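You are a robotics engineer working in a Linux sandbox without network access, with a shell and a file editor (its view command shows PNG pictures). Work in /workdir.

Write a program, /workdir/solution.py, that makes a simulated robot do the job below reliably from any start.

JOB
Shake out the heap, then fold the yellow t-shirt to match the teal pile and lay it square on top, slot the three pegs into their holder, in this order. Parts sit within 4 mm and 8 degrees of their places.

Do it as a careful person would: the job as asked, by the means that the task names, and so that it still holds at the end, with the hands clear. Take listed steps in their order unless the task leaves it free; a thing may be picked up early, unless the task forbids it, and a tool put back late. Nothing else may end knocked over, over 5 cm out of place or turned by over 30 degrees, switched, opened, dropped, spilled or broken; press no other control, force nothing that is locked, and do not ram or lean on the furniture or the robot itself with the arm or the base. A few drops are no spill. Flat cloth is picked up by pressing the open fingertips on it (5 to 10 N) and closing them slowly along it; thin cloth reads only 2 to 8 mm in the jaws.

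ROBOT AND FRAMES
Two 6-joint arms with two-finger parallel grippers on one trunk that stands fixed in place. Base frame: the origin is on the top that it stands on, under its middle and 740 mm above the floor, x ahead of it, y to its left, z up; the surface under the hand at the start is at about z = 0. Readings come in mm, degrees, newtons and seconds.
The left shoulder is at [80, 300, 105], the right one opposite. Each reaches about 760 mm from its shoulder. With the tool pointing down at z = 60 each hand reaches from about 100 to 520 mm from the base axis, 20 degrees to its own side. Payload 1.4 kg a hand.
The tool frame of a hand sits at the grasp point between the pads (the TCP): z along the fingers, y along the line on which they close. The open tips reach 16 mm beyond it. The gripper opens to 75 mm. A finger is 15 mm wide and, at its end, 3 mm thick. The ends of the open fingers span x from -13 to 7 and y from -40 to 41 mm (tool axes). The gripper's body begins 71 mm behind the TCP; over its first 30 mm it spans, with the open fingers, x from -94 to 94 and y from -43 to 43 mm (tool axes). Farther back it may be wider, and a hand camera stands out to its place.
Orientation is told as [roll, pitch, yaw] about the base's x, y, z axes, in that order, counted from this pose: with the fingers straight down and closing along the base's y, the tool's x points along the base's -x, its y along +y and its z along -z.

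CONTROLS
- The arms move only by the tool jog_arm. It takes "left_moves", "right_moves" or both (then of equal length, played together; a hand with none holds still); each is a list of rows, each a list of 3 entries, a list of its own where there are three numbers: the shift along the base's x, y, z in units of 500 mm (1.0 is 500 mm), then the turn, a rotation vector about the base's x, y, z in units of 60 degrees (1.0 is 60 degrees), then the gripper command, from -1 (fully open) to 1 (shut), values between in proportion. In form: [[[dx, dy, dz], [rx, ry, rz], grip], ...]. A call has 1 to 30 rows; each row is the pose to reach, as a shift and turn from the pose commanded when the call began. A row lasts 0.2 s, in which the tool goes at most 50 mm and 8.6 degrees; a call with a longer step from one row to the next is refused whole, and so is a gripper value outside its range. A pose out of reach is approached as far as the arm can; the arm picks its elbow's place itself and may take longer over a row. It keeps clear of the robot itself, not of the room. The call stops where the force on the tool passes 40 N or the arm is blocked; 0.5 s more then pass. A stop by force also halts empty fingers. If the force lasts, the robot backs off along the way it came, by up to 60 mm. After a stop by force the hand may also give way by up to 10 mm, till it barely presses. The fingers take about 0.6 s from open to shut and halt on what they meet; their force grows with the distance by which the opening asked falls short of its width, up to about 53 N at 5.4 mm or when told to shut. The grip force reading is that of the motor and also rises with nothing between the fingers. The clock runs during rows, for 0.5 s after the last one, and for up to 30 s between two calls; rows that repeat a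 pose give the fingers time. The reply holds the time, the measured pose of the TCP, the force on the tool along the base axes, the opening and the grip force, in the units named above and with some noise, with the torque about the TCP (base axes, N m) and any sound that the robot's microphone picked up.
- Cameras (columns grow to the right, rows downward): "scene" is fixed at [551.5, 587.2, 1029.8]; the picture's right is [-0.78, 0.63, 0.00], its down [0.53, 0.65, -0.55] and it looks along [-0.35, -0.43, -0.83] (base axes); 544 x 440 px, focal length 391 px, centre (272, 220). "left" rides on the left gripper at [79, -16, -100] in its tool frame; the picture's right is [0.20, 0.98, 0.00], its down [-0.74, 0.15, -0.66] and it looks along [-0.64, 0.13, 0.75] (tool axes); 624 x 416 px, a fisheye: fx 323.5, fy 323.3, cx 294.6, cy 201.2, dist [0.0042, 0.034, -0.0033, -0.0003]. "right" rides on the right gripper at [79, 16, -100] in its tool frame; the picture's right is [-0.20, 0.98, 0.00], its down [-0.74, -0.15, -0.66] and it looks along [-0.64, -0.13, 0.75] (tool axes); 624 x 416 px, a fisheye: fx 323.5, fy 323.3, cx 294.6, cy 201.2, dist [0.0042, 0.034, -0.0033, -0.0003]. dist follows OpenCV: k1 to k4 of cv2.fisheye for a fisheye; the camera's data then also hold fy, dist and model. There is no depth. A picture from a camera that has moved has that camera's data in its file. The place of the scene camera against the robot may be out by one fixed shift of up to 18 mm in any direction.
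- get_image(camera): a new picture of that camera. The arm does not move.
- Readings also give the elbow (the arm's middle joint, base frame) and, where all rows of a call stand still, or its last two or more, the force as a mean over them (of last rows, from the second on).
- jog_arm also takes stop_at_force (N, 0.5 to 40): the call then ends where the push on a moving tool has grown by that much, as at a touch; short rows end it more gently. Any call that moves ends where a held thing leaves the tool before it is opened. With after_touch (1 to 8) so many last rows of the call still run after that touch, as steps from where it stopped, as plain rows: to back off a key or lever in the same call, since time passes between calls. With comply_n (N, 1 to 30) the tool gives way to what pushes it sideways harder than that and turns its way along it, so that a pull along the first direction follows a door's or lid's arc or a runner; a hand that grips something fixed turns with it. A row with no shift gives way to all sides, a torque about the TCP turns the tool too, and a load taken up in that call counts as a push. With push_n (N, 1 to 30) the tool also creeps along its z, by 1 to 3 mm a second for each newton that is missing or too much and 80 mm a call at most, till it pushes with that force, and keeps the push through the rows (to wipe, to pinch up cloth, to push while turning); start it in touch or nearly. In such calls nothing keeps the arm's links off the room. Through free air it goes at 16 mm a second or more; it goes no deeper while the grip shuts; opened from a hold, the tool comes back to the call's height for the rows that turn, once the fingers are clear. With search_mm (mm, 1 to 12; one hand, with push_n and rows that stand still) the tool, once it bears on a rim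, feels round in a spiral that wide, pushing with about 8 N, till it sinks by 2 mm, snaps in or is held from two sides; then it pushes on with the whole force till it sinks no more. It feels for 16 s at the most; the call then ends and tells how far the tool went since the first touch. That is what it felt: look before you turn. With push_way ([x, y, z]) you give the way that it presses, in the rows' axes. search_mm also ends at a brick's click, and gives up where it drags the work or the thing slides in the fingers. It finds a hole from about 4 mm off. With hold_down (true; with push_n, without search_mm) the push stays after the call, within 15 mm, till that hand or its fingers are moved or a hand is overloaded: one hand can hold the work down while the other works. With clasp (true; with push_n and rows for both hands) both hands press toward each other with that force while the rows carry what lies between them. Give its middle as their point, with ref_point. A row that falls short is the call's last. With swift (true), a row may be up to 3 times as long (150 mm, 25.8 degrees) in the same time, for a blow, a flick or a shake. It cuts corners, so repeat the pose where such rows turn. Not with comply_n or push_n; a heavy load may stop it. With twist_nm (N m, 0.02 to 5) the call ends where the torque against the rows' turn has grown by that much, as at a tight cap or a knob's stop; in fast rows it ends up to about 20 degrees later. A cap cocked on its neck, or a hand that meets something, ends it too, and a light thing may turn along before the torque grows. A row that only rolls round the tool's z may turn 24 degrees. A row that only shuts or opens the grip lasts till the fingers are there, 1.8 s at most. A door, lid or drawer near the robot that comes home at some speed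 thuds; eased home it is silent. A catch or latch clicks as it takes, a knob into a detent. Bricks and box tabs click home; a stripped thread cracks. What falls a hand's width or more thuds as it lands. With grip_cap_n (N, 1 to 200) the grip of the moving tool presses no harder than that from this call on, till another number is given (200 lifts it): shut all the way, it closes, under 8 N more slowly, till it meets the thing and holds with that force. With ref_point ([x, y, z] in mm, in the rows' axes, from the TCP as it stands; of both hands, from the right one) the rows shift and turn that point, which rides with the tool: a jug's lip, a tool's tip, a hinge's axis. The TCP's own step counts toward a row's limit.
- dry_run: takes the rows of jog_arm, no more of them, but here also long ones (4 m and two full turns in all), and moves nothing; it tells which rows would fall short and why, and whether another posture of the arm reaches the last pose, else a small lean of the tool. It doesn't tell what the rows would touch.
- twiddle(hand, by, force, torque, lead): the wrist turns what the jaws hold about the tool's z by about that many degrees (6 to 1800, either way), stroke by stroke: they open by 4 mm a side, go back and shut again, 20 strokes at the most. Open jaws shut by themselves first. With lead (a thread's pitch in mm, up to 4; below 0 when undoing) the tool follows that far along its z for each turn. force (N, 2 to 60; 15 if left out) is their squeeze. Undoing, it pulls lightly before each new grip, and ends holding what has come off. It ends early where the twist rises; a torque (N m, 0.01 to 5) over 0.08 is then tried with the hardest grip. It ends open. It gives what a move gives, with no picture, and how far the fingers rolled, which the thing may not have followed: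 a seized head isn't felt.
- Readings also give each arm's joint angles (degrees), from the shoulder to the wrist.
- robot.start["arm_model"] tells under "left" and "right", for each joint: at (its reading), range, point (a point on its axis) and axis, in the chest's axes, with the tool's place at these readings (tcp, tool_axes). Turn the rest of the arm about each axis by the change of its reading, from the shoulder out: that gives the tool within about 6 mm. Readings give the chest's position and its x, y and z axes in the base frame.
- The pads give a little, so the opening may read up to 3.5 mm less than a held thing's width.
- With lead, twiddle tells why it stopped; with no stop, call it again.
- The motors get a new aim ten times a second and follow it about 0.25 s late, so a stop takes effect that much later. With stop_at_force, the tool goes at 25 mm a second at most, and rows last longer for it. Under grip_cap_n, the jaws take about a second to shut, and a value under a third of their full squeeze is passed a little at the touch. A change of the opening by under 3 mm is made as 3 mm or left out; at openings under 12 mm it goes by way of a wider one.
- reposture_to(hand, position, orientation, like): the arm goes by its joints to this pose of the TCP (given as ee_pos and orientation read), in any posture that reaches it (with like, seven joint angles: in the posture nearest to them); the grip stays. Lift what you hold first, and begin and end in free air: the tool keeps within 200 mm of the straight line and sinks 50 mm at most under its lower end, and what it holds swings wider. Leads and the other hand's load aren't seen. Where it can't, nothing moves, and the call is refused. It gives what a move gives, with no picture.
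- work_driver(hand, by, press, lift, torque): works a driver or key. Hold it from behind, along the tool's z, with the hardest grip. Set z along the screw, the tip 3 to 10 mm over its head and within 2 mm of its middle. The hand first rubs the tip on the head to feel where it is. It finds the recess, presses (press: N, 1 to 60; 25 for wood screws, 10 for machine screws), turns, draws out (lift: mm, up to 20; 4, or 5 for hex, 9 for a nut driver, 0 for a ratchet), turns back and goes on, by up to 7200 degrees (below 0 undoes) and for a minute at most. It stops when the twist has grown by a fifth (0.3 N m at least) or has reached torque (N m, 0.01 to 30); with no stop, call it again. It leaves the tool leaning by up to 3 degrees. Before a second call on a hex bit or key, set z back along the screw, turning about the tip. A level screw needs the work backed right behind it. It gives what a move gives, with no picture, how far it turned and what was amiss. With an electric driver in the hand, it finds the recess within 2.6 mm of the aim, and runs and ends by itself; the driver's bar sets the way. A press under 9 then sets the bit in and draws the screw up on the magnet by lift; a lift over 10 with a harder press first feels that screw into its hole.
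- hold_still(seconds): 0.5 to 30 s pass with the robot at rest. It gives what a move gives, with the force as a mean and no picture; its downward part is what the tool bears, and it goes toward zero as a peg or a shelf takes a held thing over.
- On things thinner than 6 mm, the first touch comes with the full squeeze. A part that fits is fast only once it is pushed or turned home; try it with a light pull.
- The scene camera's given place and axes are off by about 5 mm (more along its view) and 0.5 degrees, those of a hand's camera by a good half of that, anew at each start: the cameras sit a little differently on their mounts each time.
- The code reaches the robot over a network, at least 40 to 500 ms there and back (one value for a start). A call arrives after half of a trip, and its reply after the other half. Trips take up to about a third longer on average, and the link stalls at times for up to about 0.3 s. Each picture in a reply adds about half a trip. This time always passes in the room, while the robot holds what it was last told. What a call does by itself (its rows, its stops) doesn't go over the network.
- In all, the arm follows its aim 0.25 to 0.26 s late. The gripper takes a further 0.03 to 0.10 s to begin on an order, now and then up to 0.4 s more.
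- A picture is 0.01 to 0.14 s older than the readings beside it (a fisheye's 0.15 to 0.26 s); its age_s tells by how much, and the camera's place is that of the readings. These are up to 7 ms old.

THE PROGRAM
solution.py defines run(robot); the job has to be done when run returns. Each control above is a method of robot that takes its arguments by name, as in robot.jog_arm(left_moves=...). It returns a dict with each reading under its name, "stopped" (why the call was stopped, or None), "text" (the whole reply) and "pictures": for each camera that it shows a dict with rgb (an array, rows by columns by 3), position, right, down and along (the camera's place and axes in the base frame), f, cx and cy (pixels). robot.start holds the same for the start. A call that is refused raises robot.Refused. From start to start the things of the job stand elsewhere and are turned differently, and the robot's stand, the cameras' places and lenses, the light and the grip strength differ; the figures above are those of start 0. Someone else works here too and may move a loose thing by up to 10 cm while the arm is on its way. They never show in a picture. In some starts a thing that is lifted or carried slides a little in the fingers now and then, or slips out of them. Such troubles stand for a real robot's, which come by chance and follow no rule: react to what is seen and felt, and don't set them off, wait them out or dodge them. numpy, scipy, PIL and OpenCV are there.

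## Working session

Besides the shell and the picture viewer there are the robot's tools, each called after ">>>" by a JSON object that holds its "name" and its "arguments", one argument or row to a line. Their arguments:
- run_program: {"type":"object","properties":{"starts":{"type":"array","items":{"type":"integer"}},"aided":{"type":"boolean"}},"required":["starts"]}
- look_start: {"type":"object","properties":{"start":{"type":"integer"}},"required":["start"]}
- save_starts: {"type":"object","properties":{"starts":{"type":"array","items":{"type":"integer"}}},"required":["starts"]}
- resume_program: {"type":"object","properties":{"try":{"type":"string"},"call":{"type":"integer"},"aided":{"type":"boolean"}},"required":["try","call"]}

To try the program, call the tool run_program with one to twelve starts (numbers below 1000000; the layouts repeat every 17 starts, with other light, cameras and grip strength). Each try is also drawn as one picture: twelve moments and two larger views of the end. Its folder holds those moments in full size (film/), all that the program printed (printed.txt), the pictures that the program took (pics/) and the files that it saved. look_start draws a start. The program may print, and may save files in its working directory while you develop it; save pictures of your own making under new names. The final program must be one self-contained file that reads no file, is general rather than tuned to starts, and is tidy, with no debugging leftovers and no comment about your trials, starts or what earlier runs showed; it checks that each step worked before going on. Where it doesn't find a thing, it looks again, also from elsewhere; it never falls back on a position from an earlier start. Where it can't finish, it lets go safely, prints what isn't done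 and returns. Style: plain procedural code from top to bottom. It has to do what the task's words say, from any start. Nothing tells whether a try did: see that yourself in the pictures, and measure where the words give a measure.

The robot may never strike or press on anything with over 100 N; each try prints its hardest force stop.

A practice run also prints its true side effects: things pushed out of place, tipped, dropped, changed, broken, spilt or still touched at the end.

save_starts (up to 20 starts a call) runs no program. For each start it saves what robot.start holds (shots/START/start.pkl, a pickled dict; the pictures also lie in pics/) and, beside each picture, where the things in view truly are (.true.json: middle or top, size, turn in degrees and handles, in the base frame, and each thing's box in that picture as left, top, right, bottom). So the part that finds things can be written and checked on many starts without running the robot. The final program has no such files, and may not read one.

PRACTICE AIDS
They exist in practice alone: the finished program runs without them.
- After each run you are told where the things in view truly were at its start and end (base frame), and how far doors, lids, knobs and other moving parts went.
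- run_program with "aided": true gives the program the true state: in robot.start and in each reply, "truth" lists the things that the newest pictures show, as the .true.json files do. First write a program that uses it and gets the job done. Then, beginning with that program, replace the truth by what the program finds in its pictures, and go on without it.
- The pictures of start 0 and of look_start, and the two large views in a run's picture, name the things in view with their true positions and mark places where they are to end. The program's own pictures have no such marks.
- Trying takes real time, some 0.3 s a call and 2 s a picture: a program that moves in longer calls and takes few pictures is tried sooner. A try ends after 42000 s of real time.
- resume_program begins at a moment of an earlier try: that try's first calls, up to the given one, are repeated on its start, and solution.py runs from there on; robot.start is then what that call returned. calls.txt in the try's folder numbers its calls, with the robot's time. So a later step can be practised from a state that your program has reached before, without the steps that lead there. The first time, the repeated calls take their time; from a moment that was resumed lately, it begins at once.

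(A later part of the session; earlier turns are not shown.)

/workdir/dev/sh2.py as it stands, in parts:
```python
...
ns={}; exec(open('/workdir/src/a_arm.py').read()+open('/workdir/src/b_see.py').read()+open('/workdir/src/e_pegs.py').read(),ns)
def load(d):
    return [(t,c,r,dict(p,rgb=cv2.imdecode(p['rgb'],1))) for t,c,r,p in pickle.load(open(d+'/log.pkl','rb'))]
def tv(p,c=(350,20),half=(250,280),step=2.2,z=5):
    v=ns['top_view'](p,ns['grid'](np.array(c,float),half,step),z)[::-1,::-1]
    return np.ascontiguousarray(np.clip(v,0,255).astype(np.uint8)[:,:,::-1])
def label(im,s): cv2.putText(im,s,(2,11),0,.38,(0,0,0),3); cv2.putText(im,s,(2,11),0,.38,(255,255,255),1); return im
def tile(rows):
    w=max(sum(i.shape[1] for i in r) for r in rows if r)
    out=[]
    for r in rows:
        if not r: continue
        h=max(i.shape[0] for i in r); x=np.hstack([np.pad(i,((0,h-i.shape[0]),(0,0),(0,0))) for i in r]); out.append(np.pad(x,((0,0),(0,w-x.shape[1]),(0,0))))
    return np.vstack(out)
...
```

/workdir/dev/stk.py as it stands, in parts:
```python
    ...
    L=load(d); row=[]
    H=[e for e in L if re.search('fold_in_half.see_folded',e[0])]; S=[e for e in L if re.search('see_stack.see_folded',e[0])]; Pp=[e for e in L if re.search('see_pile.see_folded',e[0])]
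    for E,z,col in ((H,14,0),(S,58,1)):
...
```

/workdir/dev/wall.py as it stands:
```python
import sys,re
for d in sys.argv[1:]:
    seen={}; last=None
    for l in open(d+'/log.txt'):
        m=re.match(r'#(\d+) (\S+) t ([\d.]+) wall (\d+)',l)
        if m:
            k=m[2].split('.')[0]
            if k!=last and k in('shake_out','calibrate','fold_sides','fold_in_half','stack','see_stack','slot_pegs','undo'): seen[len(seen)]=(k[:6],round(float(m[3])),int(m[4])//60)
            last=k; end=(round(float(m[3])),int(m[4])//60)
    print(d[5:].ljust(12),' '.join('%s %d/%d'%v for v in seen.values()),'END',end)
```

>>> {"name": "run_program", "arguments": {
  "starts": [0,2,3,6,7,9,10,11,1,4,8,15],
  "aided": true
}}

```text
start 0: the program ran to its end; ended at 524 s after 316 calls; force stops 0; side effects: none; picture: runs/033_start0/film.png
truly, at the start (base frame, mm): yellow t-shirt middle [357.0, 336.0, 33.0], its own corners (two of the hem, then the upper outer ends) [[292.0, 333.0, 2.0], [347.0, 331.0, 1.0], [385.0, 238.0, 1.0], [300.0, 414.0, 6.0]], the middle of its top edge [439.0, 330.0, 2.0], 20% lying open; peg holder middle [497.0, -245.0, 8.0], turned 90.0 degrees; red peg middle [495.0, -444.0, 17.0], turned 80.0 degrees; red peg middle [503.0, -398.0, 17.0], turned 80.0 degrees; red peg middle [511.0, -351.0, 17.0], turned 80.0 degrees; folded teal t-shirt middle [282.0, -361.0, 39.0], turned 92.0 degrees; folded teal t-shirt middle [283.0, -365.0, 18.0], turned 90.0 degrees; laundry board middle [285.0, -364.0, 4.0], turned 91.0 degrees; clothes peg board middle [503.0, -398.0, 4.0], turned 80.0 degrees; checked napkin middle [223.0, -572.0, 25.0], its own corners [[254.0, -575.0, 1.0], [195.0, -499.0, 5.0], [148.0, -575.0, 39.0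], [313.0, -604.0, 2.0]], 20% lying open
truly, at the end (base frame, mm): yellow t-shirt middle [320.0, 84.0, 10.0], its own corners (two of the hem, then the upper outer ends) [[517.0, -27.0, 6.0], [529.0, 235.0, 2.0], [284.0, 229.0, 1.0], [191.0, -72.0, 1.0]], the middle of its top edge [291.0, 81.0, 2.0], 67% lying open; peg holder middle [497.0, -245.0, 8.0], turned 90.0 degrees; red peg middle [495.0, -444.0, 17.0], turned 80.0 degrees; red peg middle [503.0, -398.0, 17.0], turned 80.0 degrees; red peg middle [511.0, -351.0, 17.0], turned 80.0 degrees; checked napkin middle [223.0, -572.0, 25.0], its own corners [[254.0, -575.0, 1.0], [195.0, -499.0, 5.0], [148.0, -575.0, 39.0], [313.0, -604.0, 2.0]], 20% lying open; folded teal t-shirt middle [282.0, -361.0, 39.0], turned 92.0 degrees; folded teal t-shirt middle [283.0, -365.0, 18.0], turned 90.0 degrees; laundry board middle [285.0, -364.0, 4.0], turned 91.0 degrees; clothes peg board middle [503.0, -398.0, 4.0], turned 80.0 degrees
STOPPED the shirt does not come to lie flat

start 2: the program ran to its end; ended at 552 s after 277 calls; force stops 0; side effects: none; picture: runs/033_start2/film.png
truly, at the start (base frame, mm): yellow t-shirt middle [357.0, 186.0, 33.0], its own corners (two of the hem, then the upper outer ends) [[292.0, 183.0, 2.0], [347.0, 181.0, 1.0], [385.0, 88.0, 1.0], [300.0, 264.0, 6.0]], the middle of its top edge [439.0, 180.0, 2.0], 20% lying open; peg holder middle [494.0, -391.0, 8.0], turned 91.0 degrees; red peg middle [490.0, -585.0, 17.0], turned 87.0 degrees; red peg middle [493.0, -538.0, 17.0], turned 87.0 degrees; red peg middle [495.0, -491.0, 17.0], turned 87.0 degrees; folded teal t-shirt middle [284.0, -519.0, 39.0], turned 90.0 degrees; folded teal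 t-shirt middle [285.0, -522.0, 18.0], turned 88.0 degrees; laundry board middle [287.0, -522.0, 4.0], turned 89.0 degrees; checked napkin middle [223.0, -722.0, 25.0], its own corners [[254.0, -725.0, 1.0], [195.0, -649.0, 5.0], [148.0, -725.0, 39.0], [313.0, -754.0, 2.0]], 20% lying open; clothes peg board middle [493.0, -538.0, 4.0], turned 87.0 degrees
truly, at the end (base frame, mm): yellow t-shirt middle [361.0, -21.0, 6.0], its own corners (two of the hem, then the upper outer ends) [[170.0, -183.0, 2.0], [149.0, 111.0, 9.0], [445.0, 160.0, 1.0], [470.0, -155.0, 1.0]], the middle of its top edge [557.0, -29.0, 2.0], 85% lying open; peg holder middle [494.0, -391.0, 8.0], turned 91.0 degrees; red peg middle [490.0, -585.0, 17.0], turned 87.0 degrees; red peg middle [493.0, -538.0, 17.0], turned 87.0 degrees; red peg middle [495.0, -491.0, 17.0], turned 87.0 degrees; checked napkin middle [223.0, -722.0, 25.0], its own corners [[254.0, -725.0, 1.0], [195.0, -649.0, 5.0], [148.0, -725.0, 39.0], [313.0, -754.0, 2.0]], 20% lying open
flat again

start 3: the program ran to its end; ended at 484 s after 285 calls; force stops 0; side effects: none; picture: runs/033_start3/film.png
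truly, at the start (base frame, mm): yellow t-shirt middle [357.0, 186.0, 33.0], its own corners (two of the hem, then the upper outer ends) [[292.0, 183.0, 2.0], [347.0, 181.0, 1.0], [385.0, 88.0, 1.0], [300.0, 264.0, 6.0]], the middle of its top edge [439.0, 180.0, 2.0], 20% lying open; peg holder middle [493.0, -392.0, 8.0], turned 84.0 degrees; red peg middle [497.0, -587.0, 17.0], turned 90.0 degrees; red peg middle [497.0, -540.0, 17.0], turned 90.0 degrees; red peg middle [497.0, -493.0, 17.0], turned 90.0 degrees; folded teal t-shirt middle [282.0, -498.0, 39.0], turned 91.0 degrees; folded teal t-shirt middle [284.0, -501.0, 18.0], turned 89.0 degrees; laundry board middle [285.0, -501.0, 4.0], turned 90.0 degrees; checked napkin middle [223.0, -722.0, 25.0], its own corners [[254.0, -725.0, 1.0], [195.0, -649.0, 5.0], [148.0, -725.0, 39.0], [313.0, -754.0, 2.0]], 20% lying open; clothes peg board middle [497.0, -540.0, 4.0], turned 90.0 degrees; goods board middle [282.0, 325.0, -236.0], turned 90.0 degrees; seeder beak board middle [257.0, -625.0, -232.0], turned 90.0 degrees; cup board middle [337.0, 130.0, -225.0], turned 90.0 degrees; seeder cover board middle [257.0, -365.0, -230.0], turned 90.0 degrees
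truly, at the end (base frame, mm): yellow t-shirt middle [366.0, -25.0, 5.0], its own corners (two of the hem, then the upper outer ends) [[164.0, -155.0, 2.0], [152.0, 149.0, 13.0], [513.0, 107.0, 18.0], [448.0, -166.0, 1.0]], the middle of its top edge [557.0, -52.0, 2.0], 86% lying open; peg holder middle [493.0, -392.0, 8.0], turned 84.0 degrees; red peg middle [497.0, -587.0, 17.0], turned 90.0 degrees; red peg middle [497.0, -540.0, 17.0], turned 90.0 degrees; red peg middle [497.0, -493.0, 17.0], turned 90.0 degrees; folded teal t-shirt middle [282.0, -498.0, 39.0], turned 91.0 degrees; folded teal t-shirt middle [284.0, -501.0, 18.0], turned 89.0 degrees; laundry board middle [285.0, -501.0, 4.0], turned 90.0 degrees; checked napkin middle [223.0, -722.0, 25.0], its own corners [[254.0, -725.0, 1.0], [195.0, -649.0, 5.0], [148.0, -725.0, 39.0], [313.0, -754.0, 2.0]], 20% lying open; clothes peg board middle [497.0, -540.0, 4.0], turned 90.0 degrees; seeder beak board middle [257.0, -625.0, -232.0], turned 90.0 degrees; seeder cover board middle [257.0, -365.0, -230.0], turned 90.0 degrees
STOPPED the shirt does not come to lie flat

start 6: the program ran to its end; ended at 598 s after 331 calls; force stops 0; side effects: none; picture: runs/033_start6/film.png
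truly, at the start (base frame, mm): yellow t-shirt middle [357.0, 186.0, 33.0], its own corners (two of the hem, then the upper outer ends) [[292.0, 183.0, 2.0], [347.0, 181.0, 1.0], [385.0, 88.0, 1.0], [300.0, 264.0, 6.0]], the middle of its top edge [439.0, 180.0, 2.0], 20% lying open; peg holder middle [497.0, -395.0, 8.0], turned 90.0 degrees; red peg middle [497.0, -587.0, 17.0], turned 90.0 degrees; red peg middle [497.0, -540.0, 17.0], turned 90.0 degrees; red peg middle [497.0, -493.0, 17.0], turned 90.0 degrees; folded teal t-shirt middle [287.0, -481.0, 39.0], turned 87.0 degrees; folded teal t-shirt middle [288.0, -481.0, 18.0], turned 85.0 degrees; laundry board middle [289.0, -484.0, 4.0], turned 86.0 degrees; checked napkin middle [223.0, -722.0, 25.0], its own corners [[254.0, -725.0, 1.0], [195.0, -649.0, 5.0], [148.0, -725.0, 39.0], [313.0, -754.0, 2.0]], 20% lying open; clothes peg board middle [497.0, -540.0, 4.0], turned 90.0 degrees
truly, at the end (base frame, mm): yellow t-shirt middle [383.0, 1.0, 7.0], its own corners (two of the hem, then the upper outer ends) [[166.0, -120.0, 2.0], [161.0, 145.0, 8.0], [506.0, 224.0, 5.0], [472.0, -211.0, 3.0]], the middle of its top edge [540.0, -4.0, 2.0], 88% lying open; peg holder middle [497.0, -395.0, 8.0], turned 90.0 degrees; red peg middle [497.0, -587.0, 17.0], turned 90.0 degrees; red peg middle [497.0, -540.0, 17.0], turned 90.0 degrees; red peg middle [497.0, -493.0, 17.0], turned 90.0 degrees; folded teal t-shirt middle [287.0, -481.0, 39.0], turned 87.0 degrees; folded teal t-shirt middle [288.0, -482.0, 18.0], turned 85.0 degrees; laundry board middle [289.0, -484.0, 4.0], turned 86.0 degrees; checked napkin middle [223.0, -722.0, 25.0], its own corners [[254.0, -725.0, 1.0], [195.0, -649.0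, 5.0], [148.0, -725.0, 39.0], [313.0, -754.0, 2.0]], 20% lying open; clothes peg board middle [497.0, -540.0, 4.0], turned 90.0 degrees
Trying again, as the cloth slipped from the fingers
flat again

start 7: the program ran to its end; ended at 487 s after 298 calls; force stops 1, the hardest at 40 N; side effects: none; picture: runs/033_start7/film.png
truly, at the start (base frame, mm): yellow t-shirt middle [357.0, 186.0, 33.0], its own corners (two of the hem, then the upper outer ends) [[292.0, 183.0, 2.0], [347.0, 181.0, 1.0], [385.0, 88.0, 1.0], [300.0, 264.0, 6.0]], the middle of its top edge [439.0, 180.0, 2.0], 20% lying open; peg holder middle [508.0, -397.0, 8.0], turned 94.0 degrees; red peg middle [499.0, -595.0, 17.0], turned 94.0 degrees; red peg middle [496.0, -548.0, 17.0], turned 94.0 degrees; red peg middle [493.0, -501.0, 17.0], turned 94.0 degrees; folded teal t-shirt middle [281.0, -501.0, 39.0], turned 88.0 degrees; folded teal t-shirt middle [282.0, -502.0, 18.0], turned 86.0 degrees; laundry board middle [283.0, -504.0, 4.0], turned 87.0 degrees; checked napkin middle [223.0, -722.0, 25.0], its own corners [[254.0, -725.0, 1.0], [195.0, -649.0, 5.0], [148.0, -725.0, 39.0], [313.0, -754.0, 2.0]], 20% lying open; clothes peg board middle [496.0, -548.0, 4.0], turned 94.0 degrees
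truly, at the end (base frame, mm): yellow t-shirt middle [341.0, -36.0, 17.0], its own corners (two of the hem, then the upper outer ends) [[167.0, 48.0, 2.0], [164.0, -88.0, 8.0], [417.0, -114.0, 1.0], [398.0, -18.0, 1.0]], the middle of its top edge [490.0, -65.0, 24.0], 45% lying open; peg holder middle [508.0, -397.0, 8.0], turned 94.0 degrees; red peg middle [499.0, -595.0, 17.0], turned 94.0 degrees; red peg middle [496.0, -548.0, 17.0], turned 94.0 degrees; red peg middle [493.0, -501.0, 17.0], turned 94.0 degrees; folded teal t-shirt middle [281.0, -501.0, 39.0], turned 88.0 degrees; folded teal t-shirt middle [282.0, -502.0, 18.0], turned 86.0 degrees; laundry board middle [283.0, -504.0, 4.0], turned 87.0 degrees; checked napkin middle [223.0, -722.0, 25.0], its own corners [[254.0, -725.0, 1.0], [195.0, -649.0, 5.0], [148.0, -725.0, 39.0], [313.0, -754.0, 2.0]], 20% lying open; clothes peg board middle [496.0, -548.0, 4.0], turned 94.0 degrees
STOPPED the shirt does not come to lie flat

start 9: the program ran to its end; ended at 503 s after 304 calls; force stops 0; side effects: none; picture: runs/033_start9/film.png
truly, at the start (base frame, mm): yellow t-shirt middle [357.0, 186.0, 33.0], its own corners (two of the hem, then the upper outer ends) [[292.0, 183.0, 2.0], [347.0, 181.0, 1.0], [385.0, 88.0, 1.0], [300.0, 264.0, 6.0]], the middle of its top edge [439.0, 180.0, 2.0], 20% lying open; peg holder middle [497.0, -395.0, 8.0], turned 90.0 degrees; red peg middle [497.0, -587.0, 17.0], turned 90.0 degrees; red peg middle [497.0, -540.0, 17.0], turned 90.0 degrees; red peg middle [497.0, -493.0, 17.0], turned 90.0 degrees; folded teal t-shirt middle [278.0, -443.0, 39.0], turned 88.0 degrees; folded teal t-shirt middle [279.0, -444.0, 18.0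], turned 86.0 degrees; laundry board middle [280.0, -446.0, 4.0], turned 87.0 degrees; checked napkin middle [223.0, -722.0, 25.0], its own corners [[254.0, -725.0, 1.0], [195.0, -649.0, 5.0], [148.0, -725.0, 39.0], [313.0, -754.0, 2.0]], 20% lying open; clothes peg board middle [497.0, -540.0, 4.0], turned 90.0 degrees
truly, at the end (base frame, mm): yellow t-shirt middle [473.0, -4.0, 7.0], its own corners (two of the hem, then the upper outer ends) [[527.0, 261.0, 19.0], [382.0, 31.0, 2.0], [543.0, -235.0, 10.0], [293.0, 89.0, 13.0]], the middle of its top edge [384.0, -142.0, 2.0], 62% lying open; peg holder middle [497.0, -395.0, 8.0], turned 90.0 degrees; red peg middle [497.0, -587.0, 17.0], turned 90.0 degrees; red peg middle [497.0, -540.0, 17.0], turned 90.0 degrees; red peg middle [497.0, -493.0, 17.0], turned 90.0 degrees; folded teal t-shirt middle [277.0, -443.0, 39.0], turned 88.0 degrees; folded teal t-shirt middle [279.0, -444.0, 18.0], turned 86.0 degrees; laundry board middle [280.0, -446.0, 4.0], turned 87.0 degrees; checked napkin middle [223.0, -722.0, 25.0], its own corners [[254.0, -725.0, 1.0], [195.0, -649.0, 5.0], [148.0, -725.0, 39.0], [313.0, -754.0, 2.0]], 20% lying open; clothes peg board middle [497.0, -540.0, 4.0], turned 90.0 degrees
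STOPPED the shirt does not come to lie flat

start 10: the program ran to its end; ended at 498 s after 285 calls; force stops 0; side effects: none; picture: runs/033_start10/film.png
truly, at the start (base frame, mm): yellow t-shirt middle [357.0, 186.0, 33.0], its own corners (two of the hem, then the upper outer ends) [[292.0, 183.0, 2.0], [347.0, 181.0, 1.0], [385.0, 88.0, 1.0], [300.0, 264.0, 6.0]], the middle of its top edge [439.0, 180.0, 2.0], 20% lying open; peg holder middle [497.0, -395.0, 8.0], turned 90.0 degrees; red peg middle [492.0, -589.0, 17.0], turned 88.0 degrees; red peg middle [494.0, -542.0, 17.0], turned 88.0 degrees; red peg middle [495.0, -495.0, 17.0], turned 88.0 degrees; folded teal t-shirt middle [284.0, -491.0, 39.0], turned 89.0 degrees; folded teal t-shirt middle [285.0, -493.0, 18.0], turned 86.0 degrees; laundry board middle [287.0, -495.0, 4.0], turned 88.0 degrees; checked napkin middle [223.0, -722.0, 25.0], its own corners [[254.0, -725.0, 1.0], [195.0, -649.0, 5.0], [148.0, -725.0, 39.0], [313.0, -754.0, 2.0]], 20% lying open; clothes peg board middle [494.0, -542.0, 4.0], turned 88.0 degrees
truly, at the end (base frame, mm): yellow t-shirt middle [496.0, -29.0, 6.0], its own corners (two of the hem, then the upper outer ends) [[568.0, 235.0, 12.0], [313.0, 88.0, 12.0], [378.0, -226.0, 12.0], [419.0, 16.0, 3.0]], the middle of its top edge [558.0, -205.0, 2.0], 65% lying open; peg holder middle [497.0, -395.0, 8.0], turned 90.0 degrees; red peg middle [492.0, -589.0, 17.0], turned 88.0 degrees; red peg middle [494.0, -542.0, 17.0], turned 88.0 degrees; red peg middle [495.0, -495.0, 17.0], turned 88.0 degrees; checked napkin middle [223.0, -722.0, 25.0], its own corners [[254.0, -725.0, 1.0], [195.0, -649.0, 5.0], [148.0, -725.0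, 39.0], [313.0, -754.0, 2.0]], 20% lying open; folded teal t-shirt middle [284.0, -492.0, 39.0], turned 89.0 degrees; folded teal t-shirt middle [285.0, -493.0, 18.0], turned 86.0 degrees; laundry board middle [287.0, -495.0, 4.0], turned 88.0 degrees
STOPPED the shirt does not come to lie flat

start 11: the program ran to its end; ended at 437 s after 276 calls; force stops 0; side effects: none; picture: runs/033_start11/film.png
truly, at the start (base frame, mm): yellow t-shirt middle [357.0, 186.0, 33.0], its own corners (two of the hem, then the upper outer ends) [[292.0, 183.0, 2.0], [347.0, 181.0, 1.0], [385.0, 88.0, 1.0], [300.0, 264.0, 6.0]], the middle of its top edge [439.0, 180.0, 2.0], 20% lying open; peg holder middle [497.0, -395.0, 8.0], turned 90.0 degrees; red peg middle [497.0, -587.0, 17.0], turned 90.0 degrees; red peg middle [497.0, -540.0, 17.0], turned 90.0 degrees; red peg middle [497.0, -493.0, 17.0], turned 90.0 degrees; folded teal t-shirt middle [274.0, -459.0, 39.0], turned 100.0 degrees; folded teal t-shirt middle [275.0, -469.0, 18.0], turned 97.0 degrees; laundry board middle [278.0, -462.0, 4.0], turned 98.0 degrees; checked napkin middle [223.0, -722.0, 25.0], its own corners [[254.0, -725.0, 1.0], [195.0, -649.0, 5.0], [148.0, -725.0, 39.0], [313.0, -754.0, 2.0]], 20% lying open; clothes peg board middle [497.0, -540.0, 4.0], turned 90.0 degrees
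truly, at the end (base frame, mm): yellow t-shirt middle [397.0, 0.0, 4.0], its own corners (two of the hem, then the upper outer ends) [[174.0, -148.0, 9.0], [173.0, 163.0, 5.0], [507.0, 232.0, 3.0], [458.0, -202.0, 5.0]], the middle of its top edge [593.0, -9.0, 1.0], 94% lying open; peg holder middle [497.0, -395.0, 8.0], turned 90.0 degrees; red peg middle [497.0, -587.0, 17.0], turned 90.0 degrees; red peg middle [497.0, -540.0, 17.0], turned 90.0 degrees; red peg middle [497.0, -493.0, 17.0], turned 90.0 degrees; folded teal t-shirt middle [274.0, -459.0, 39.0], turned 100.0 degrees; folded teal t-shirt middle [275.0, -469.0, 18.0], turned 97.0 degrees; laundry board middle [277.0, -462.0, 4.0], turned 98.0 degrees; checked napkin middle [223.0, -722.0, 25.0], its own corners [[254.0, -725.0, 1.0], [195.0, -649.0, 5.0], [148.0, -725.0, 39.0], [313.0, -754.0, 2.0]], 20% lying open; clothes peg board middle [497.0, -540.0, 4.0], turned 90.0 degrees
flat again

start 1: the program ran to its end; ended at 572 s after 288 calls; force stops 0; side effects: none; picture: runs/033_start1/film.png
truly, at the start (base frame, mm): yellow t-shirt middle [347.0, 174.0, 33.0], its own corners (two of the hem, then the upper outer ends) [[412.0, 177.0, 2.0], [357.0, 179.0, 1.0], [319.0, 272.0, 1.0], [404.0, 96.0, 6.0]], the middle of its top edge [265.0, 180.0, 2.0], 20% lying open; peg holder middle [500.0, -392.0, 8.0], turned 86.0 degrees; red peg middle [501.0, -587.0, 17.0], turned 93.0 degrees; red peg middle [498.0, -540.0, 17.0], turned 93.0 degrees; red peg middle [496.0, -493.0, 17.0], turned 93.0 degrees; folded teal t-shirt middle [275.0, -494.0, 39.0], turned 96.0 degrees; folded teal t-shirt middle [274.0, -501.0, 18.0], turned 93.0 degrees; laundry board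 middle [278.0, -497.0, 4.0], turned 95.0 degrees; checked napkin middle [223.0, -722.0, 25.0], its own corners [[254.0, -725.0, 1.0], [195.0, -649.0, 5.0], [148.0, -725.0, 39.0], [313.0, -754.0, 2.0]], 20% lying open; clothes peg board middle [498.0, -540.0, 4.0], turned 93.0 degrees
truly, at the end (base frame, mm): yellow t-shirt middle [267.0, 14.0, 10.0], its own corners (two of the hem, then the upper outer ends) [[381.0, 188.0, 2.0], [181.0, 134.0, 2.0], [317.0, -75.0, 1.0], [445.0, -62.0, 20.0]], the middle of its top edge [189.0, -99.0, 23.0], 51% lying open; peg holder middle [500.0, -392.0, 8.0], turned 86.0 degrees; red peg middle [501.0, -587.0, 17.0], turned 93.0 degrees; red peg middle [498.0, -540.0, 17.0], turned 93.0 degrees; red peg middle [496.0, -493.0, 17.0], turned 93.0 degrees; folded teal t-shirt middle [275.0, -494.0, 39.0], turned 96.0 degrees; folded teal t-shirt middle [274.0, -501.0, 18.0], turned 93.0 degrees; laundry board middle [278.0, -497.0, 4.0], turned 95.0 degrees; checked napkin middle [223.0, -722.0, 25.0], its own corners [[254.0, -725.0, 1.0], [195.0, -649.0, 5.0], [148.0, -725.0, 39.0], [313.0, -754.0, 2.0]], 20% lying open; clothes peg board middle [498.0, -540.0, 4.0], turned 93.0 degrees
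STOPPED the shirt does not come to lie flat

start 4: the program ran to its end; ended at 465 s after 281 calls; force stops 0; side effects: none; picture: runs/033_start4/film.png
truly, at the start (base frame, mm): yellow t-shirt middle [347.0, 174.0, 33.0], its own corners (two of the hem, then the upper outer ends) [[412.0, 177.0, 2.0], [357.0, 179.0, 1.0], [319.0, 272.0, 1.0], [404.0, 96.0, 6.0]], the middle of its top edge [265.0, 180.0, 2.0], 20% lying open; peg holder middle [497.0, -395.0, 8.0], turned 90.0 degrees; red peg middle [499.0, -588.0, 17.0], turned 90.0 degrees; red peg middle [499.0, -541.0, 17.0], turned 90.0 degrees; red peg middle [499.0, -494.0, 17.0], turned 90.0 degrees; folded teal t-shirt middle [277.0, -469.0, 39.0], turned 95.0 degrees; folded teal t-shirt middle [276.0, -475.0, 18.0], turned 93.0 degrees; laundry board middle [280.0, -471.0, 4.0], turned 94.0 degrees; checked napkin middle [223.0, -722.0, 25.0], its own corners [[254.0, -725.0, 1.0], [195.0, -649.0, 5.0], [148.0, -725.0, 39.0], [313.0, -754.0, 2.0]], 20% lying open; clothes peg board middle [499.0, -541.0, 4.0], turned 90.0 degrees
truly, at the end (base frame, mm): yellow t-shirt middle [380.0, 157.0, 15.0], its own corners (two of the hem, then the upper outer ends) [[178.0, 23.0, 8.0], [444.0, 51.0, 2.0], [482.0, 144.0, 1.0], [278.0, 270.0, 5.0]], the middle of its top edge [445.0, 191.0, 2.0], 47% lying open; peg holder middle [497.0, -395.0, 8.0], turned 90.0 degrees; red peg middle [499.0, -588.0, 17.0], turned 90.0 degrees; red peg middle [499.0, -541.0, 17.0], turned 90.0 degrees; red peg middle [499.0, -494.0, 17.0], turned 90.0 degrees; folded teal t-shirt middle [277.0, -469.0, 39.0], turned 95.0 degrees; folded teal t-shirt middle [276.0, -475.0, 18.0], turned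 93.0 degrees; laundry board middle [280.0, -471.0, 4.0], turned 94.0 degrees; checked napkin middle [223.0, -722.0, 25.0], its own corners [[254.0, -725.0, 1.0], [195.0, -649.0, 5.0], [148.0, -725.0, 39.0], [313.0, -754.0, 2.0]], 20% lying open; clothes peg board middle [499.0, -541.0, 4.0], turned 90.0 degrees
STOPPED the shirt does not come to lie flat

start 8: the program ran to its end; ended at 483 s after 297 calls; force stops 0; side effects: none; picture: runs/033_start8/film.png
truly, at the start (base frame, mm): yellow t-shirt middle [347.0, 174.0, 33.0], its own corners (two of the hem, then the upper outer ends) [[412.0, 177.0, 2.0], [357.0, 179.0, 1.0], [319.0, 272.0, 1.0], [404.0, 96.0, 6.0]], the middle of its top edge [265.0, 180.0, 2.0], 20% lying open; peg holder middle [497.0, -396.0, 8.0], turned 86.0 degrees; red peg middle [497.0, -587.0, 17.0], turned 90.0 degrees; red peg middle [497.0, -540.0, 17.0], turned 90.0 degrees; red peg middle [497.0, -493.0, 17.0], turned 90.0 degrees; folded teal t-shirt middle [284.0, -476.0, 39.0], turned 95.0 degrees; folded teal t-shirt middle [283.0, -482.0, 18.0], turned 92.0 degrees; laundry board middle [287.0, -479.0, 4.0], turned 93.0 degrees; checked napkin middle [223.0, -722.0, 25.0], its own corners [[254.0, -725.0, 1.0], [195.0, -649.0, 5.0], [148.0, -725.0, 39.0], [313.0, -754.0, 2.0]], 20% lying open; clothes peg board middle [497.0, -540.0, 4.0], turned 90.0 degrees
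truly, at the end (base frame, mm): yellow t-shirt middle [439.0, -58.0, 9.0], its own corners (two of the hem, then the upper outer ends) [[248.0, -197.0, 2.0], [278.0, 105.0, 10.0], [499.0, 172.0, 2.0], [504.0, -222.0, 1.0]], the middle of its top edge [458.0, -78.0, 6.0], 62% lying open; peg holder middle [497.0, -396.0, 8.0], turned 86.0 degrees; red peg middle [497.0, -587.0, 17.0], turned 90.0 degrees; red peg middle [497.0, -540.0, 17.0], turned 90.0 degrees; red peg middle [497.0, -493.0, 17.0], turned 90.0 degrees; checked napkin middle [223.0, -722.0, 25.0], its own corners [[254.0, -725.0, 1.0], [195.0, -649.0, 5.0], [148.0, -725.0, 39.0], [313.0, -754.0, 2.0]], 20% lying open; folded teal t-shirt middle [284.0, -477.0, 39.0], turned 95.0 degrees; folded teal t-shirt middle [283.0, -482.0, 18.0], turned 92.0 degrees; laundry board middle [287.0, -479.0, 4.0], turned 93.0 degrees
Trying again, as the cloth slipped from the fingers
STOPPED the shirt does not come to lie flat

start 15: the program ran to its end; ended at 479 s after 282 calls; force stops 0; side effects: none; picture: runs/033_start15/film.png
truly, at the start (base frame, mm): yellow t-shirt middle [347.0, 174.0, 33.0], its own corners (two of the hem, then the upper outer ends) [[412.0, 177.0, 2.0], [357.0, 179.0, 1.0], [319.0, 272.0, 1.0], [404.0, 96.0, 6.0]], the middle of its top edge [265.0, 180.0, 2.0], 20% lying open; peg holder middle [497.0, -395.0, 8.0], turned 90.0 degrees; red peg middle [497.0, -587.0, 17.0], turned 90.0 degrees; red peg middle [497.0, -540.0, 17.0], turned 90.0 degrees; red peg middle [497.0, -493.0, 17.0], turned 90.0 degrees; folded teal t-shirt middle [290.0, -496.0, 39.0], turned 89.0 degrees; folded teal t-shirt middle [291.0, -498.0, 18.0], turned 87.0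 degrees; laundry board middle [292.0, -499.0, 4.0], turned 88.0 degrees; checked napkin middle [223.0, -722.0, 25.0], its own corners [[254.0, -725.0, 1.0], [195.0, -649.0, 5.0], [148.0, -725.0, 39.0], [313.0, -754.0, 2.0]], 20% lying open; clothes peg board middle [497.0, -540.0, 4.0], turned 90.0 degrees
truly, at the end (base frame, mm): yellow t-shirt middle [489.0, 21.0, 11.0], its own corners (two of the hem, then the upper outer ends) [[414.0, -35.0, 11.0], [539.0, -200.0, 2.0], [319.0, -82.0, 7.0], [546.0, 244.0, 15.0]], the middle of its top edge [471.0, 71.0, 1.0], 46% lying open; peg holder middle [497.0, -395.0, 8.0], turned 90.0 degrees; red peg middle [497.0, -587.0, 17.0], turned 90.0 degrees; red peg middle [497.0, -540.0, 17.0], turned 90.0 degrees; red peg middle [497.0, -493.0, 17.0], turned 90.0 degrees; checked napkin middle [223.0, -722.0, 25.0], its own corners [[254.0, -725.0, 1.0], [195.0, -649.0, 5.0], [148.0, -725.0, 39.0], [313.0, -754.0, 2.0]], 20% lying open; folded teal t-shirt middle [290.0, -496.0, 39.0], turned 89.0 degrees; folded teal t-shirt middle [291.0, -498.0, 18.0], turned 87.0 degrees; laundry board middle [292.0, -499.0, 4.0], turned 88.0 degrees
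STOPPED the shirt does not come to lie flat
```

```bash
cd /workdir; S="0 2 3 6 7 9 10 11 1 4 8 15"; for s in $S; do echo "== $s $(head -1 runs/033_start$s/log.txt | cut -c48-)"; sed '/undo/q' runs/033_start$s/log.txt | grep -E "STACK|FOLD|FAULT|TRIAL|SETBACK|MISS|meet|STOPPED" | cut -c1-130; done; python dev/wall.py runs/033*
```

```text
== 0  'narrower': 12, 'slack': 0.25, 'cbias': 0, 'back2': 62, 'depth': 34, 'pslope': 15}
  FOLD [201.  19.] 7.8 215.0 172.0 larger [-4. -8.] out [1. 3. 7. 2.] fill 0.92
  TRIAL [5.3, 4.6]
  STACK beyond [ 4. -5. -6.  9.] turn 0.0 teal []
  FOLD [ 283. -370.] 2.6 220.0 190.0 larger [ 0. 11.] out [3. 2. 9. 9.] fill 0.88
  FAULT 0.61
== 2  'narrower': 12, 'slack': 0.25, 'cbias': 0, 'back2': 62, 'depth': 28, 'pslope': 15}
  FOLD [213.  -7.] 3.7 218.0 187.0 larger [-1.  9.] out [3. 2. 7. 1.] fill 0.92
  TRIAL [5.4, 7.4]
  STACK beyond [ 13.  25.  -2. -11.] turn 0.0 teal []
  FOLD [ 287. -500.] 0.0 228.0 194.0 larger [10. 16.] out [3. 2. 6. 2.] fill 0.92
  FAULT 1.13
== 3  'narrower': 12, 'slack': 0.25, 'cbias': 3, 'back2': 62, 'depth': 34, 'pslope': 15}
  FOLD [209.   6.] -4.1 218.0 197.0 larger [ 2. 22.] out [3. 2. 5. 9.] fill 0.89
  TRIAL [6.0, 8.4]
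  STACK beyond [ 14.   6. -14.  14.] turn 2.0 teal []
  FOLD [ 280. -511.] 2.0 245.0 201.0 larger [29. 25.] out [ 3.  1. 31.  5.] fill 0.82
  FAULT 2.05
== 6  'narrower': 12, 'slack': 0.25, 'cbias': 0, 'back2': 62, 'depth': 28, 'pslope': 22}
MISS ['right']
MISS ['right']
SETBACK the cloth slipped from the fingers
  FOLD [193. -10.] -0.8 226.0 180.0 larger [6. 1.] out [ 2.  2. 10.  4.] fill 0.9
MISS ['left']
  TRIAL [4.0, 6.1]
  STACK beyond [ 9.  5. 13. 21.] turn 1.0 teal []
  FOLD [ 300. -493.] -1.4 240.0 219.0 larger [22. 40.] out [ 7.  5.  3. 10.] fill 0.82
  FAULT 1.62
== 7  'narrower': 16, 'slack': 0, 'cbias': 0, 'back2': 62, 'depth': 34, 'pslope': 15}
MISS ['right']
MISS ['right']
  FOLD [207. -22.] -0.0 228.0 190.0 larger [ 8. 10.] out [ 0.  2. 12.  4.] fill 0.91
MISS ['right']
  TRIAL [6.5, 6.8]
  STACK beyond [ 6. 12. 15. 12.] turn 1.0 teal []
  FOLD [ 268. -504.] -0.7 240.0 208.0 larger [21. 30.] out [5. 6. 4. 2.] fill 0.88
  FAULT 1.1
== 9  'narrower': 12, 'slack': 0.25, 'cbias': 3, 'back2': 62, 'depth': 28, 'pslope': 15}
  FOLD [204.  -3.] 2.7 222.0 196.0 larger [ 5. 18.] out [ 1.  2. 10.  2.] fill 0.89
  TRIAL [4.3, 6.1]
  STACK beyond [ 8.  8. 11. 15.] turn -2.0 teal []
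  FOLD [ 264. -457.] -5.0 236.0 209.0 larger [17. 31.] out [1. 3. 6. 8.] fill 0.89
  FAULT 1.15
== 10  'narrower': 16, 'slack': 0, 'cbias': 0, 'back2': 62, 'depth': 28, 'pslope': 15}
  FOLD [213.  -1.] -4.2 213.0 197.0 larger [-4. 19.] out [2. 2. 7. 1.] fill 0.92
  TRIAL [5.3, 5.0]
  STACK beyond [-8. 18. 15. 10.] turn -1.0 teal []
  FOLD [ 277. -482.] -0.6 231.0 208.0 larger [15. 32.] out [8. 2. 7. 2.] fill 0.9
  FAULT 1.18
== 11  'narrower': 12, 'slack': 0.25, 'cbias': 0, 'back2': 62, 'depth': 34, 'pslope': 22}
  FOLD [201. -14.] -1.5 215.0 178.0 larger [-5. -0.] out [1. 2. 9. 1.] fill 0.93
MISS ['right']
  TRIAL [6.6, 7.2]
#169 fold_and_stack.stack.carry t 257.8 wall 4440  ['left hand out of reach, approached as far as the arm can: row 15 (row 15: the
#170 fold_and_stack.stack.carry t 258.6 wall 4479  ['left hand out of reach, approached as far as the arm can: row 1 (row 1: the a
#171 fold_and_stack.stack.carry t 259.4 wall 4520  ['left hand out of reach, approached as far as the arm can: row 1 (row 1: the a
#173 fold_and_stack.stack.carry t 260.5 wall 4580  ['left hand out of reach, approached as far as the arm can: row 1 (row 1: the a
#174 fold_and_stack.stack.carry t 261.4 wall 4628  ['left hand out of reach, approached as far as the arm can: row 1 (row 1: the a
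#175 fold_and_stack.stack.carry t 262.2 wall 4668  ['left hand out of reach, approached as far as the arm can: row 1 (row 1: the a
#176 fold_and_stack.stack.carry t 263.0 wall 4710  ['left hand out of reach, approached as far as the arm can: row 1 (row 1: the a
#177 fold_and_stack.stack.carry t 263.8 wall 4750  ['right hand out of reach, approached as far as the arm can: row 1 (row 1: the 
  STACK beyond [ 4. -0.  2. 10.] turn 1.0 teal []
  FOLD [ 260. -466.] 10.0 234.0 189.0 larger [16. 10.] out [ 5.  1. 15.  1.] fill 0.87
  FAULT 1.01
== 1  'narrower': 12, 'slack': 0.25, 'cbias': 0, 'back2': 62, 'depth': 34, 'pslope': 15}
MISS ['right']
  FOLD [225.  -7.] -1.1 221.0 168.0 larger [ 5. -9.] out [ 1.  4. 15.  3.] fill 0.88
  TRIAL [6.4, 5.5]
#157 fold_and_stack.stack.carry t 293.0 wall 4681  ['right hand out of reach, approached as far as the arm can: row 4 (row 4: the 
  STACK beyond [  4.   4.  -6. -19.] turn -0.0 teal [[ -14. -163.   -4.   18.]]
  FOLD [ 282. -480.] 6.5 214.0 171.0 larger [-3. -7.] out [3. 2. 5. 7.] fill 0.89
  FAULT 1.32
== 4  'narrower': 12, 'slack': 0.25, 'cbias': 3, 'back2': 62, 'depth': 28, 'pslope': 15}
  FOLD [223. -25.] -0.0 222.0 186.0 larger [2. 6.] out [2. 0. 8. 2.] fill 0.93
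  TRIAL [4.2, 5.0]
  STACK beyond [-0.  5. 10.  9.] turn 0.0 teal []
  FOLD [ 255. -476.] 3.7 233.0 198.0 larger [14. 19.] out [6. 2. 4. 5.] fill 0.88
  FAULT 0.57
== 8  'narrower': 16, 'slack': 0, 'cbias': 3, 'back2': 62, 'depth': 34, 'pslope': 15}
MISS ['left']
  FOLD [199.   5.] -5.4 219.0 181.0 larger [5. 1.] out [ 1.  2. 11.  2.] fill 0.92
  TRIAL [6.5, 6.8]
  STACK beyond [10. 15. -6.  9.] turn -2.0 teal []
  FOLD [ 291. -458.] 5.1 220.0 202.0 larger [ 5. 22.] out [2. 1. 8. 1.] fill 0.93
  FAULT 0.72
== 15  'narrower': 12, 'slack': 0.25, 'cbias': 0, 'back2': 62, 'depth': 28, 'pslope': 22}
  FOLD [231.  -3.] 0.0 208.0 170.0 larger [-8. -8.] out [0. 0. 6. 4.] fill 0.94
  TRIAL [5.8, 4.8]
  STACK beyond [ 4.  2. -5.  2.] turn -2.0 teal []
  FOLD [ 299. -493.] -1.9 216.0 189.0 larger [-0. 13.] out [3. 2. 5. 5.] fill 0.9
  FAULT 0.54
033_start0   undo 294/80 shake_ 320/92 END (523, 158)
033_start1   undo 312/84 shake_ 343/99 END (571, 170)
033_start10  undo 286/74 shake_ 312/87 END (497, 149)
033_start11  undo 280/84 shake_ 306/95 END (437, 141)
033_start15  undo 258/67 shake_ 285/81 END (479, 148)
033_start2   undo 326/83 shake_ 355/95 END (551, 158)
033_start3   undo 278/74 shake_ 305/87 END (483, 149)
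033_start4   undo 252/64 shake_ 278/77 END (465, 140)
033_start6   undo 420/114 shake_ 449/125 END (598, 162)
033_start7   undo 281/91 shake_ 308/105 END (487, 164)
033_start8   undo 258/72 shake_ 284/86 END (482, 161)
033_start9   undo 285/74 shake_ 312/86 END (503, 147)
```

```bash
cd /workdir; sed -i "s/re.search('see_stack.see_folded'/re.search('stack_fault.see_folded'/" dev/stk.py; python - <<'E'
import sys; sys.path.insert(0,'/workdir/dev')
from sh2 import *
print(sorted({e[0] for e in load('runs/033_start0')}))
E
python dev/stk.py /tmp/m.jpg runs/033_start{0,2,3,6,7,9,10,11,1,4,8,15} 2>&1 | tail -2; python -c "
import cv2; cv2.imwrite('/tmp/m.png',cv2.imread('/tmp/m.jpg'))"
```

```text
['choose_lane.look_down', 'fold_and_stack.calibrate', 'fold_and_stack.calibrate.look_down', 'fold_and_stack.fold_in_half.see_folded', 'fold_and_stack.fold_in_half.see_shirt', 'fold_and_stack.fold_in_half.take', 'fold_and_stack.fold_sides.fold_side', 'fold_and_stack.fold_sides.see_shirt', 'fold_and_stack.fold_sides.sharpened', 'fold_and_stack.shake_out.front_is_up', 'fold_and_stack.shake_out.lay_crosswise', 'fold_and_stack.shake_out.lay_in_lane', 'fold_and_stack.shake_out.see_shirt', 'fold_and_stack.shake_out.take_heap', 'fold_and_stack.stack', 'fold_and_stack.stack.see_pile', 'fold_and_stack.stack.take_packet', 'fold_and_stack.stack_fault.see_folded', 'job', 'see_pile', 'see_pile.see_folded.look_down', 'shake_out.see_shirt', 'shake_out.take_heap.see_shirt', 'shake_out.take_heap.take', 'undo', 'undo.take.pinch']
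```

View /tmp/m.png

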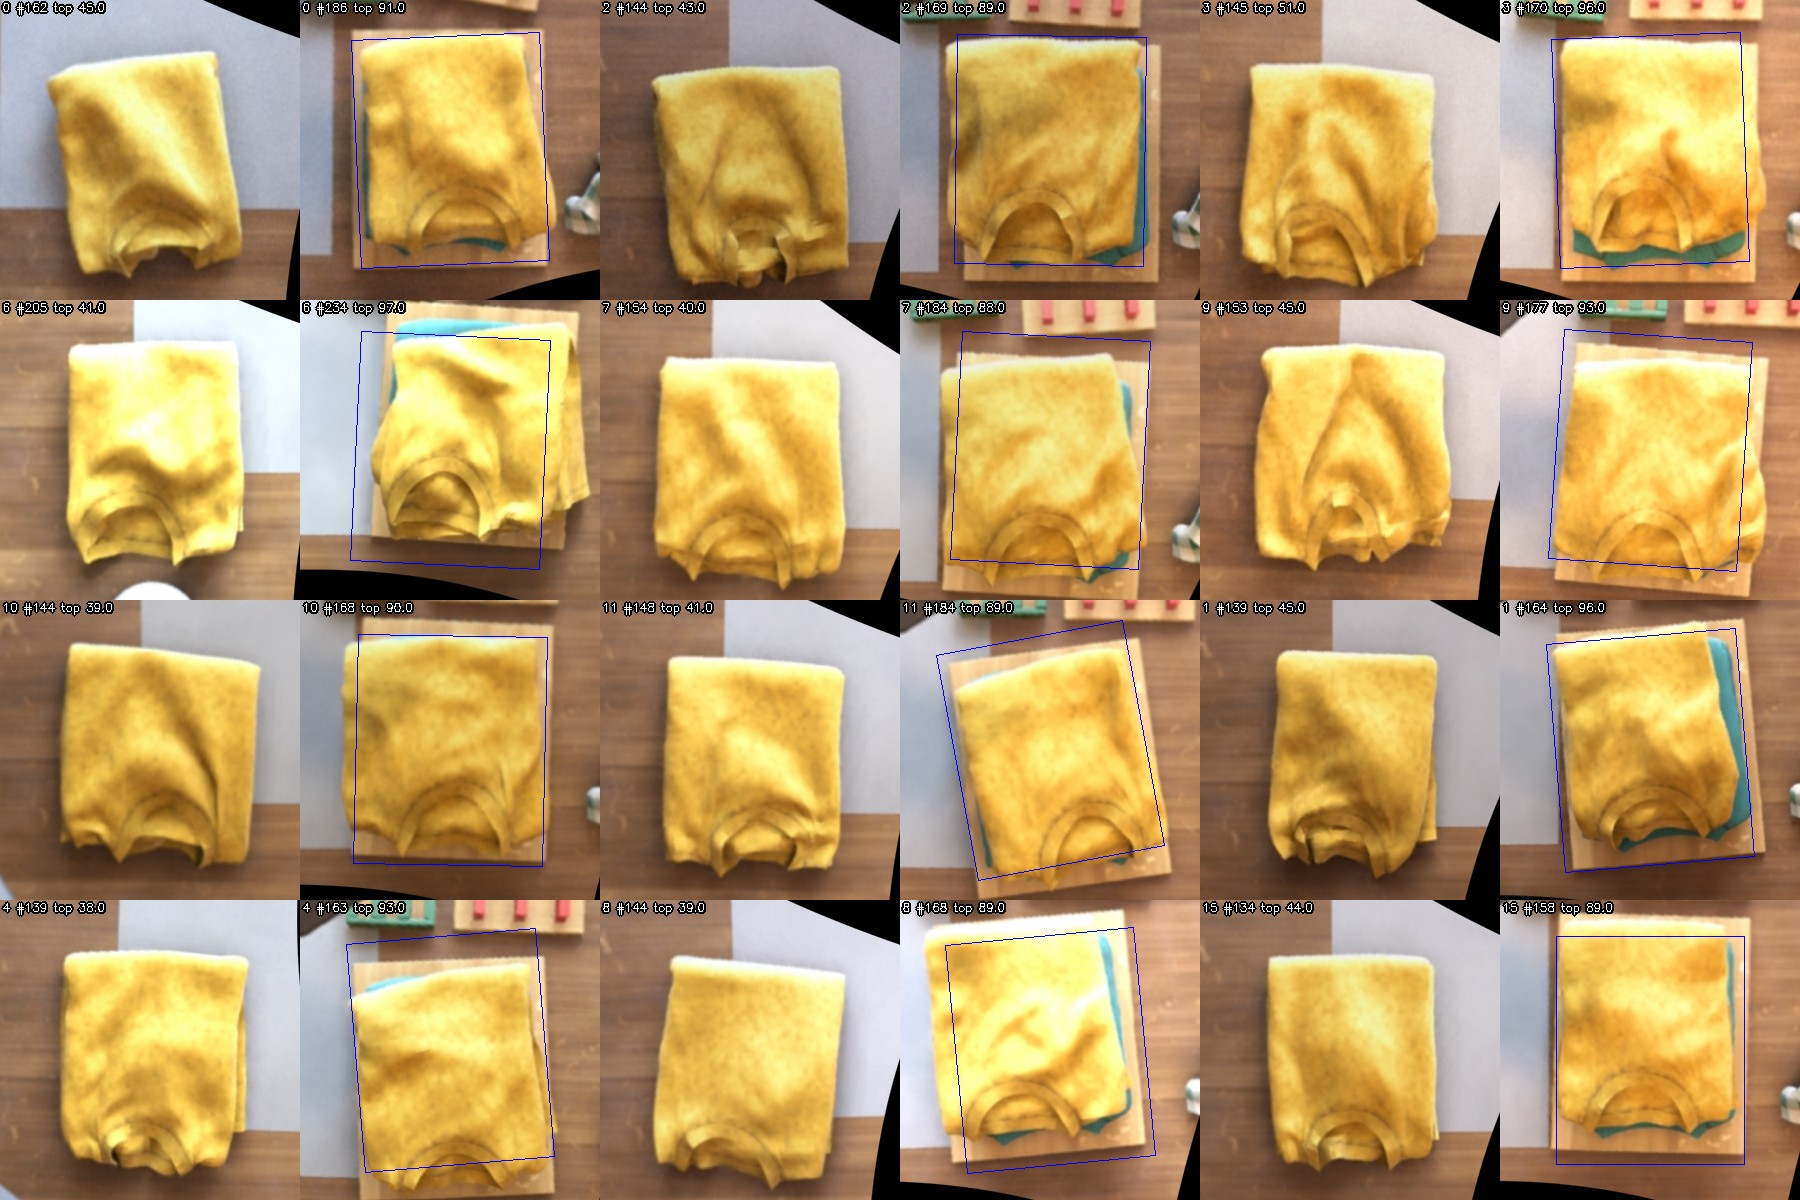

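```bash
cd /workdir; cat > dev/stk2.py <<'E'
# stk2.py out runs... : stack with pile outline (blue) and yellow mask outline (magenta)
import sys; sys.path.insert(0,'/workdir/dev')
from sh2 import *
ims=[]
for d in sys.argv[2:]:
    L=load(d); Pp=None
    for t,c,r,p in L:
        if t.endswith('stack.see_pile') and c=='right': Pp=p
        if 'stack_fault' in t:
            ctr0=np.array(Pp['position'][:2]); P=ns['footprint'](Pp,ns['teal'],(280,-430),330,2,(38,)); ctr,u=ns['box_of'](P)[:2]; v=ns['left_of'](u); st=.75; n=199.5*st
            im=tv(p,ctr,(n,n),st,58)
            px=lambda P:np.int32(np.round(200-(np.array(P)[...,:2]-ctr)/st))[...,::-1].copy()
            Y=ns['footprint'](p,ns['yellow'],ctr,200,2,(58,))
            for Q,col in ((P,(255,0,0)),(Y,(255,0,255))):
                m=np.uint8(ns['raster'](Q,ctr,200,2)); G=ns['grid'](ctr,200,2)
                for k in cv2.findContours(m,cv2.RETR_EXTERNAL,cv2.CHAIN_APPROX_NONE)[0]: cv2.polylines(im,[px(G[k[:,0,1],k[:,0,0]])],True,col,1)
            ims.append(label(im,'%s #%d'%(d.split('start')[-1],r['n'])))
cv2.imwrite(sys.argv[1],tile([ims[i:i+4] for i in range(0,len(ims),4)]))
E
python dev/stk2.py /tmp/m.png runs/033_start{0,2,3,6,7,9,10,11,1,4,8,15} 2>&1 | tail -2
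```

```text
(no output)
```

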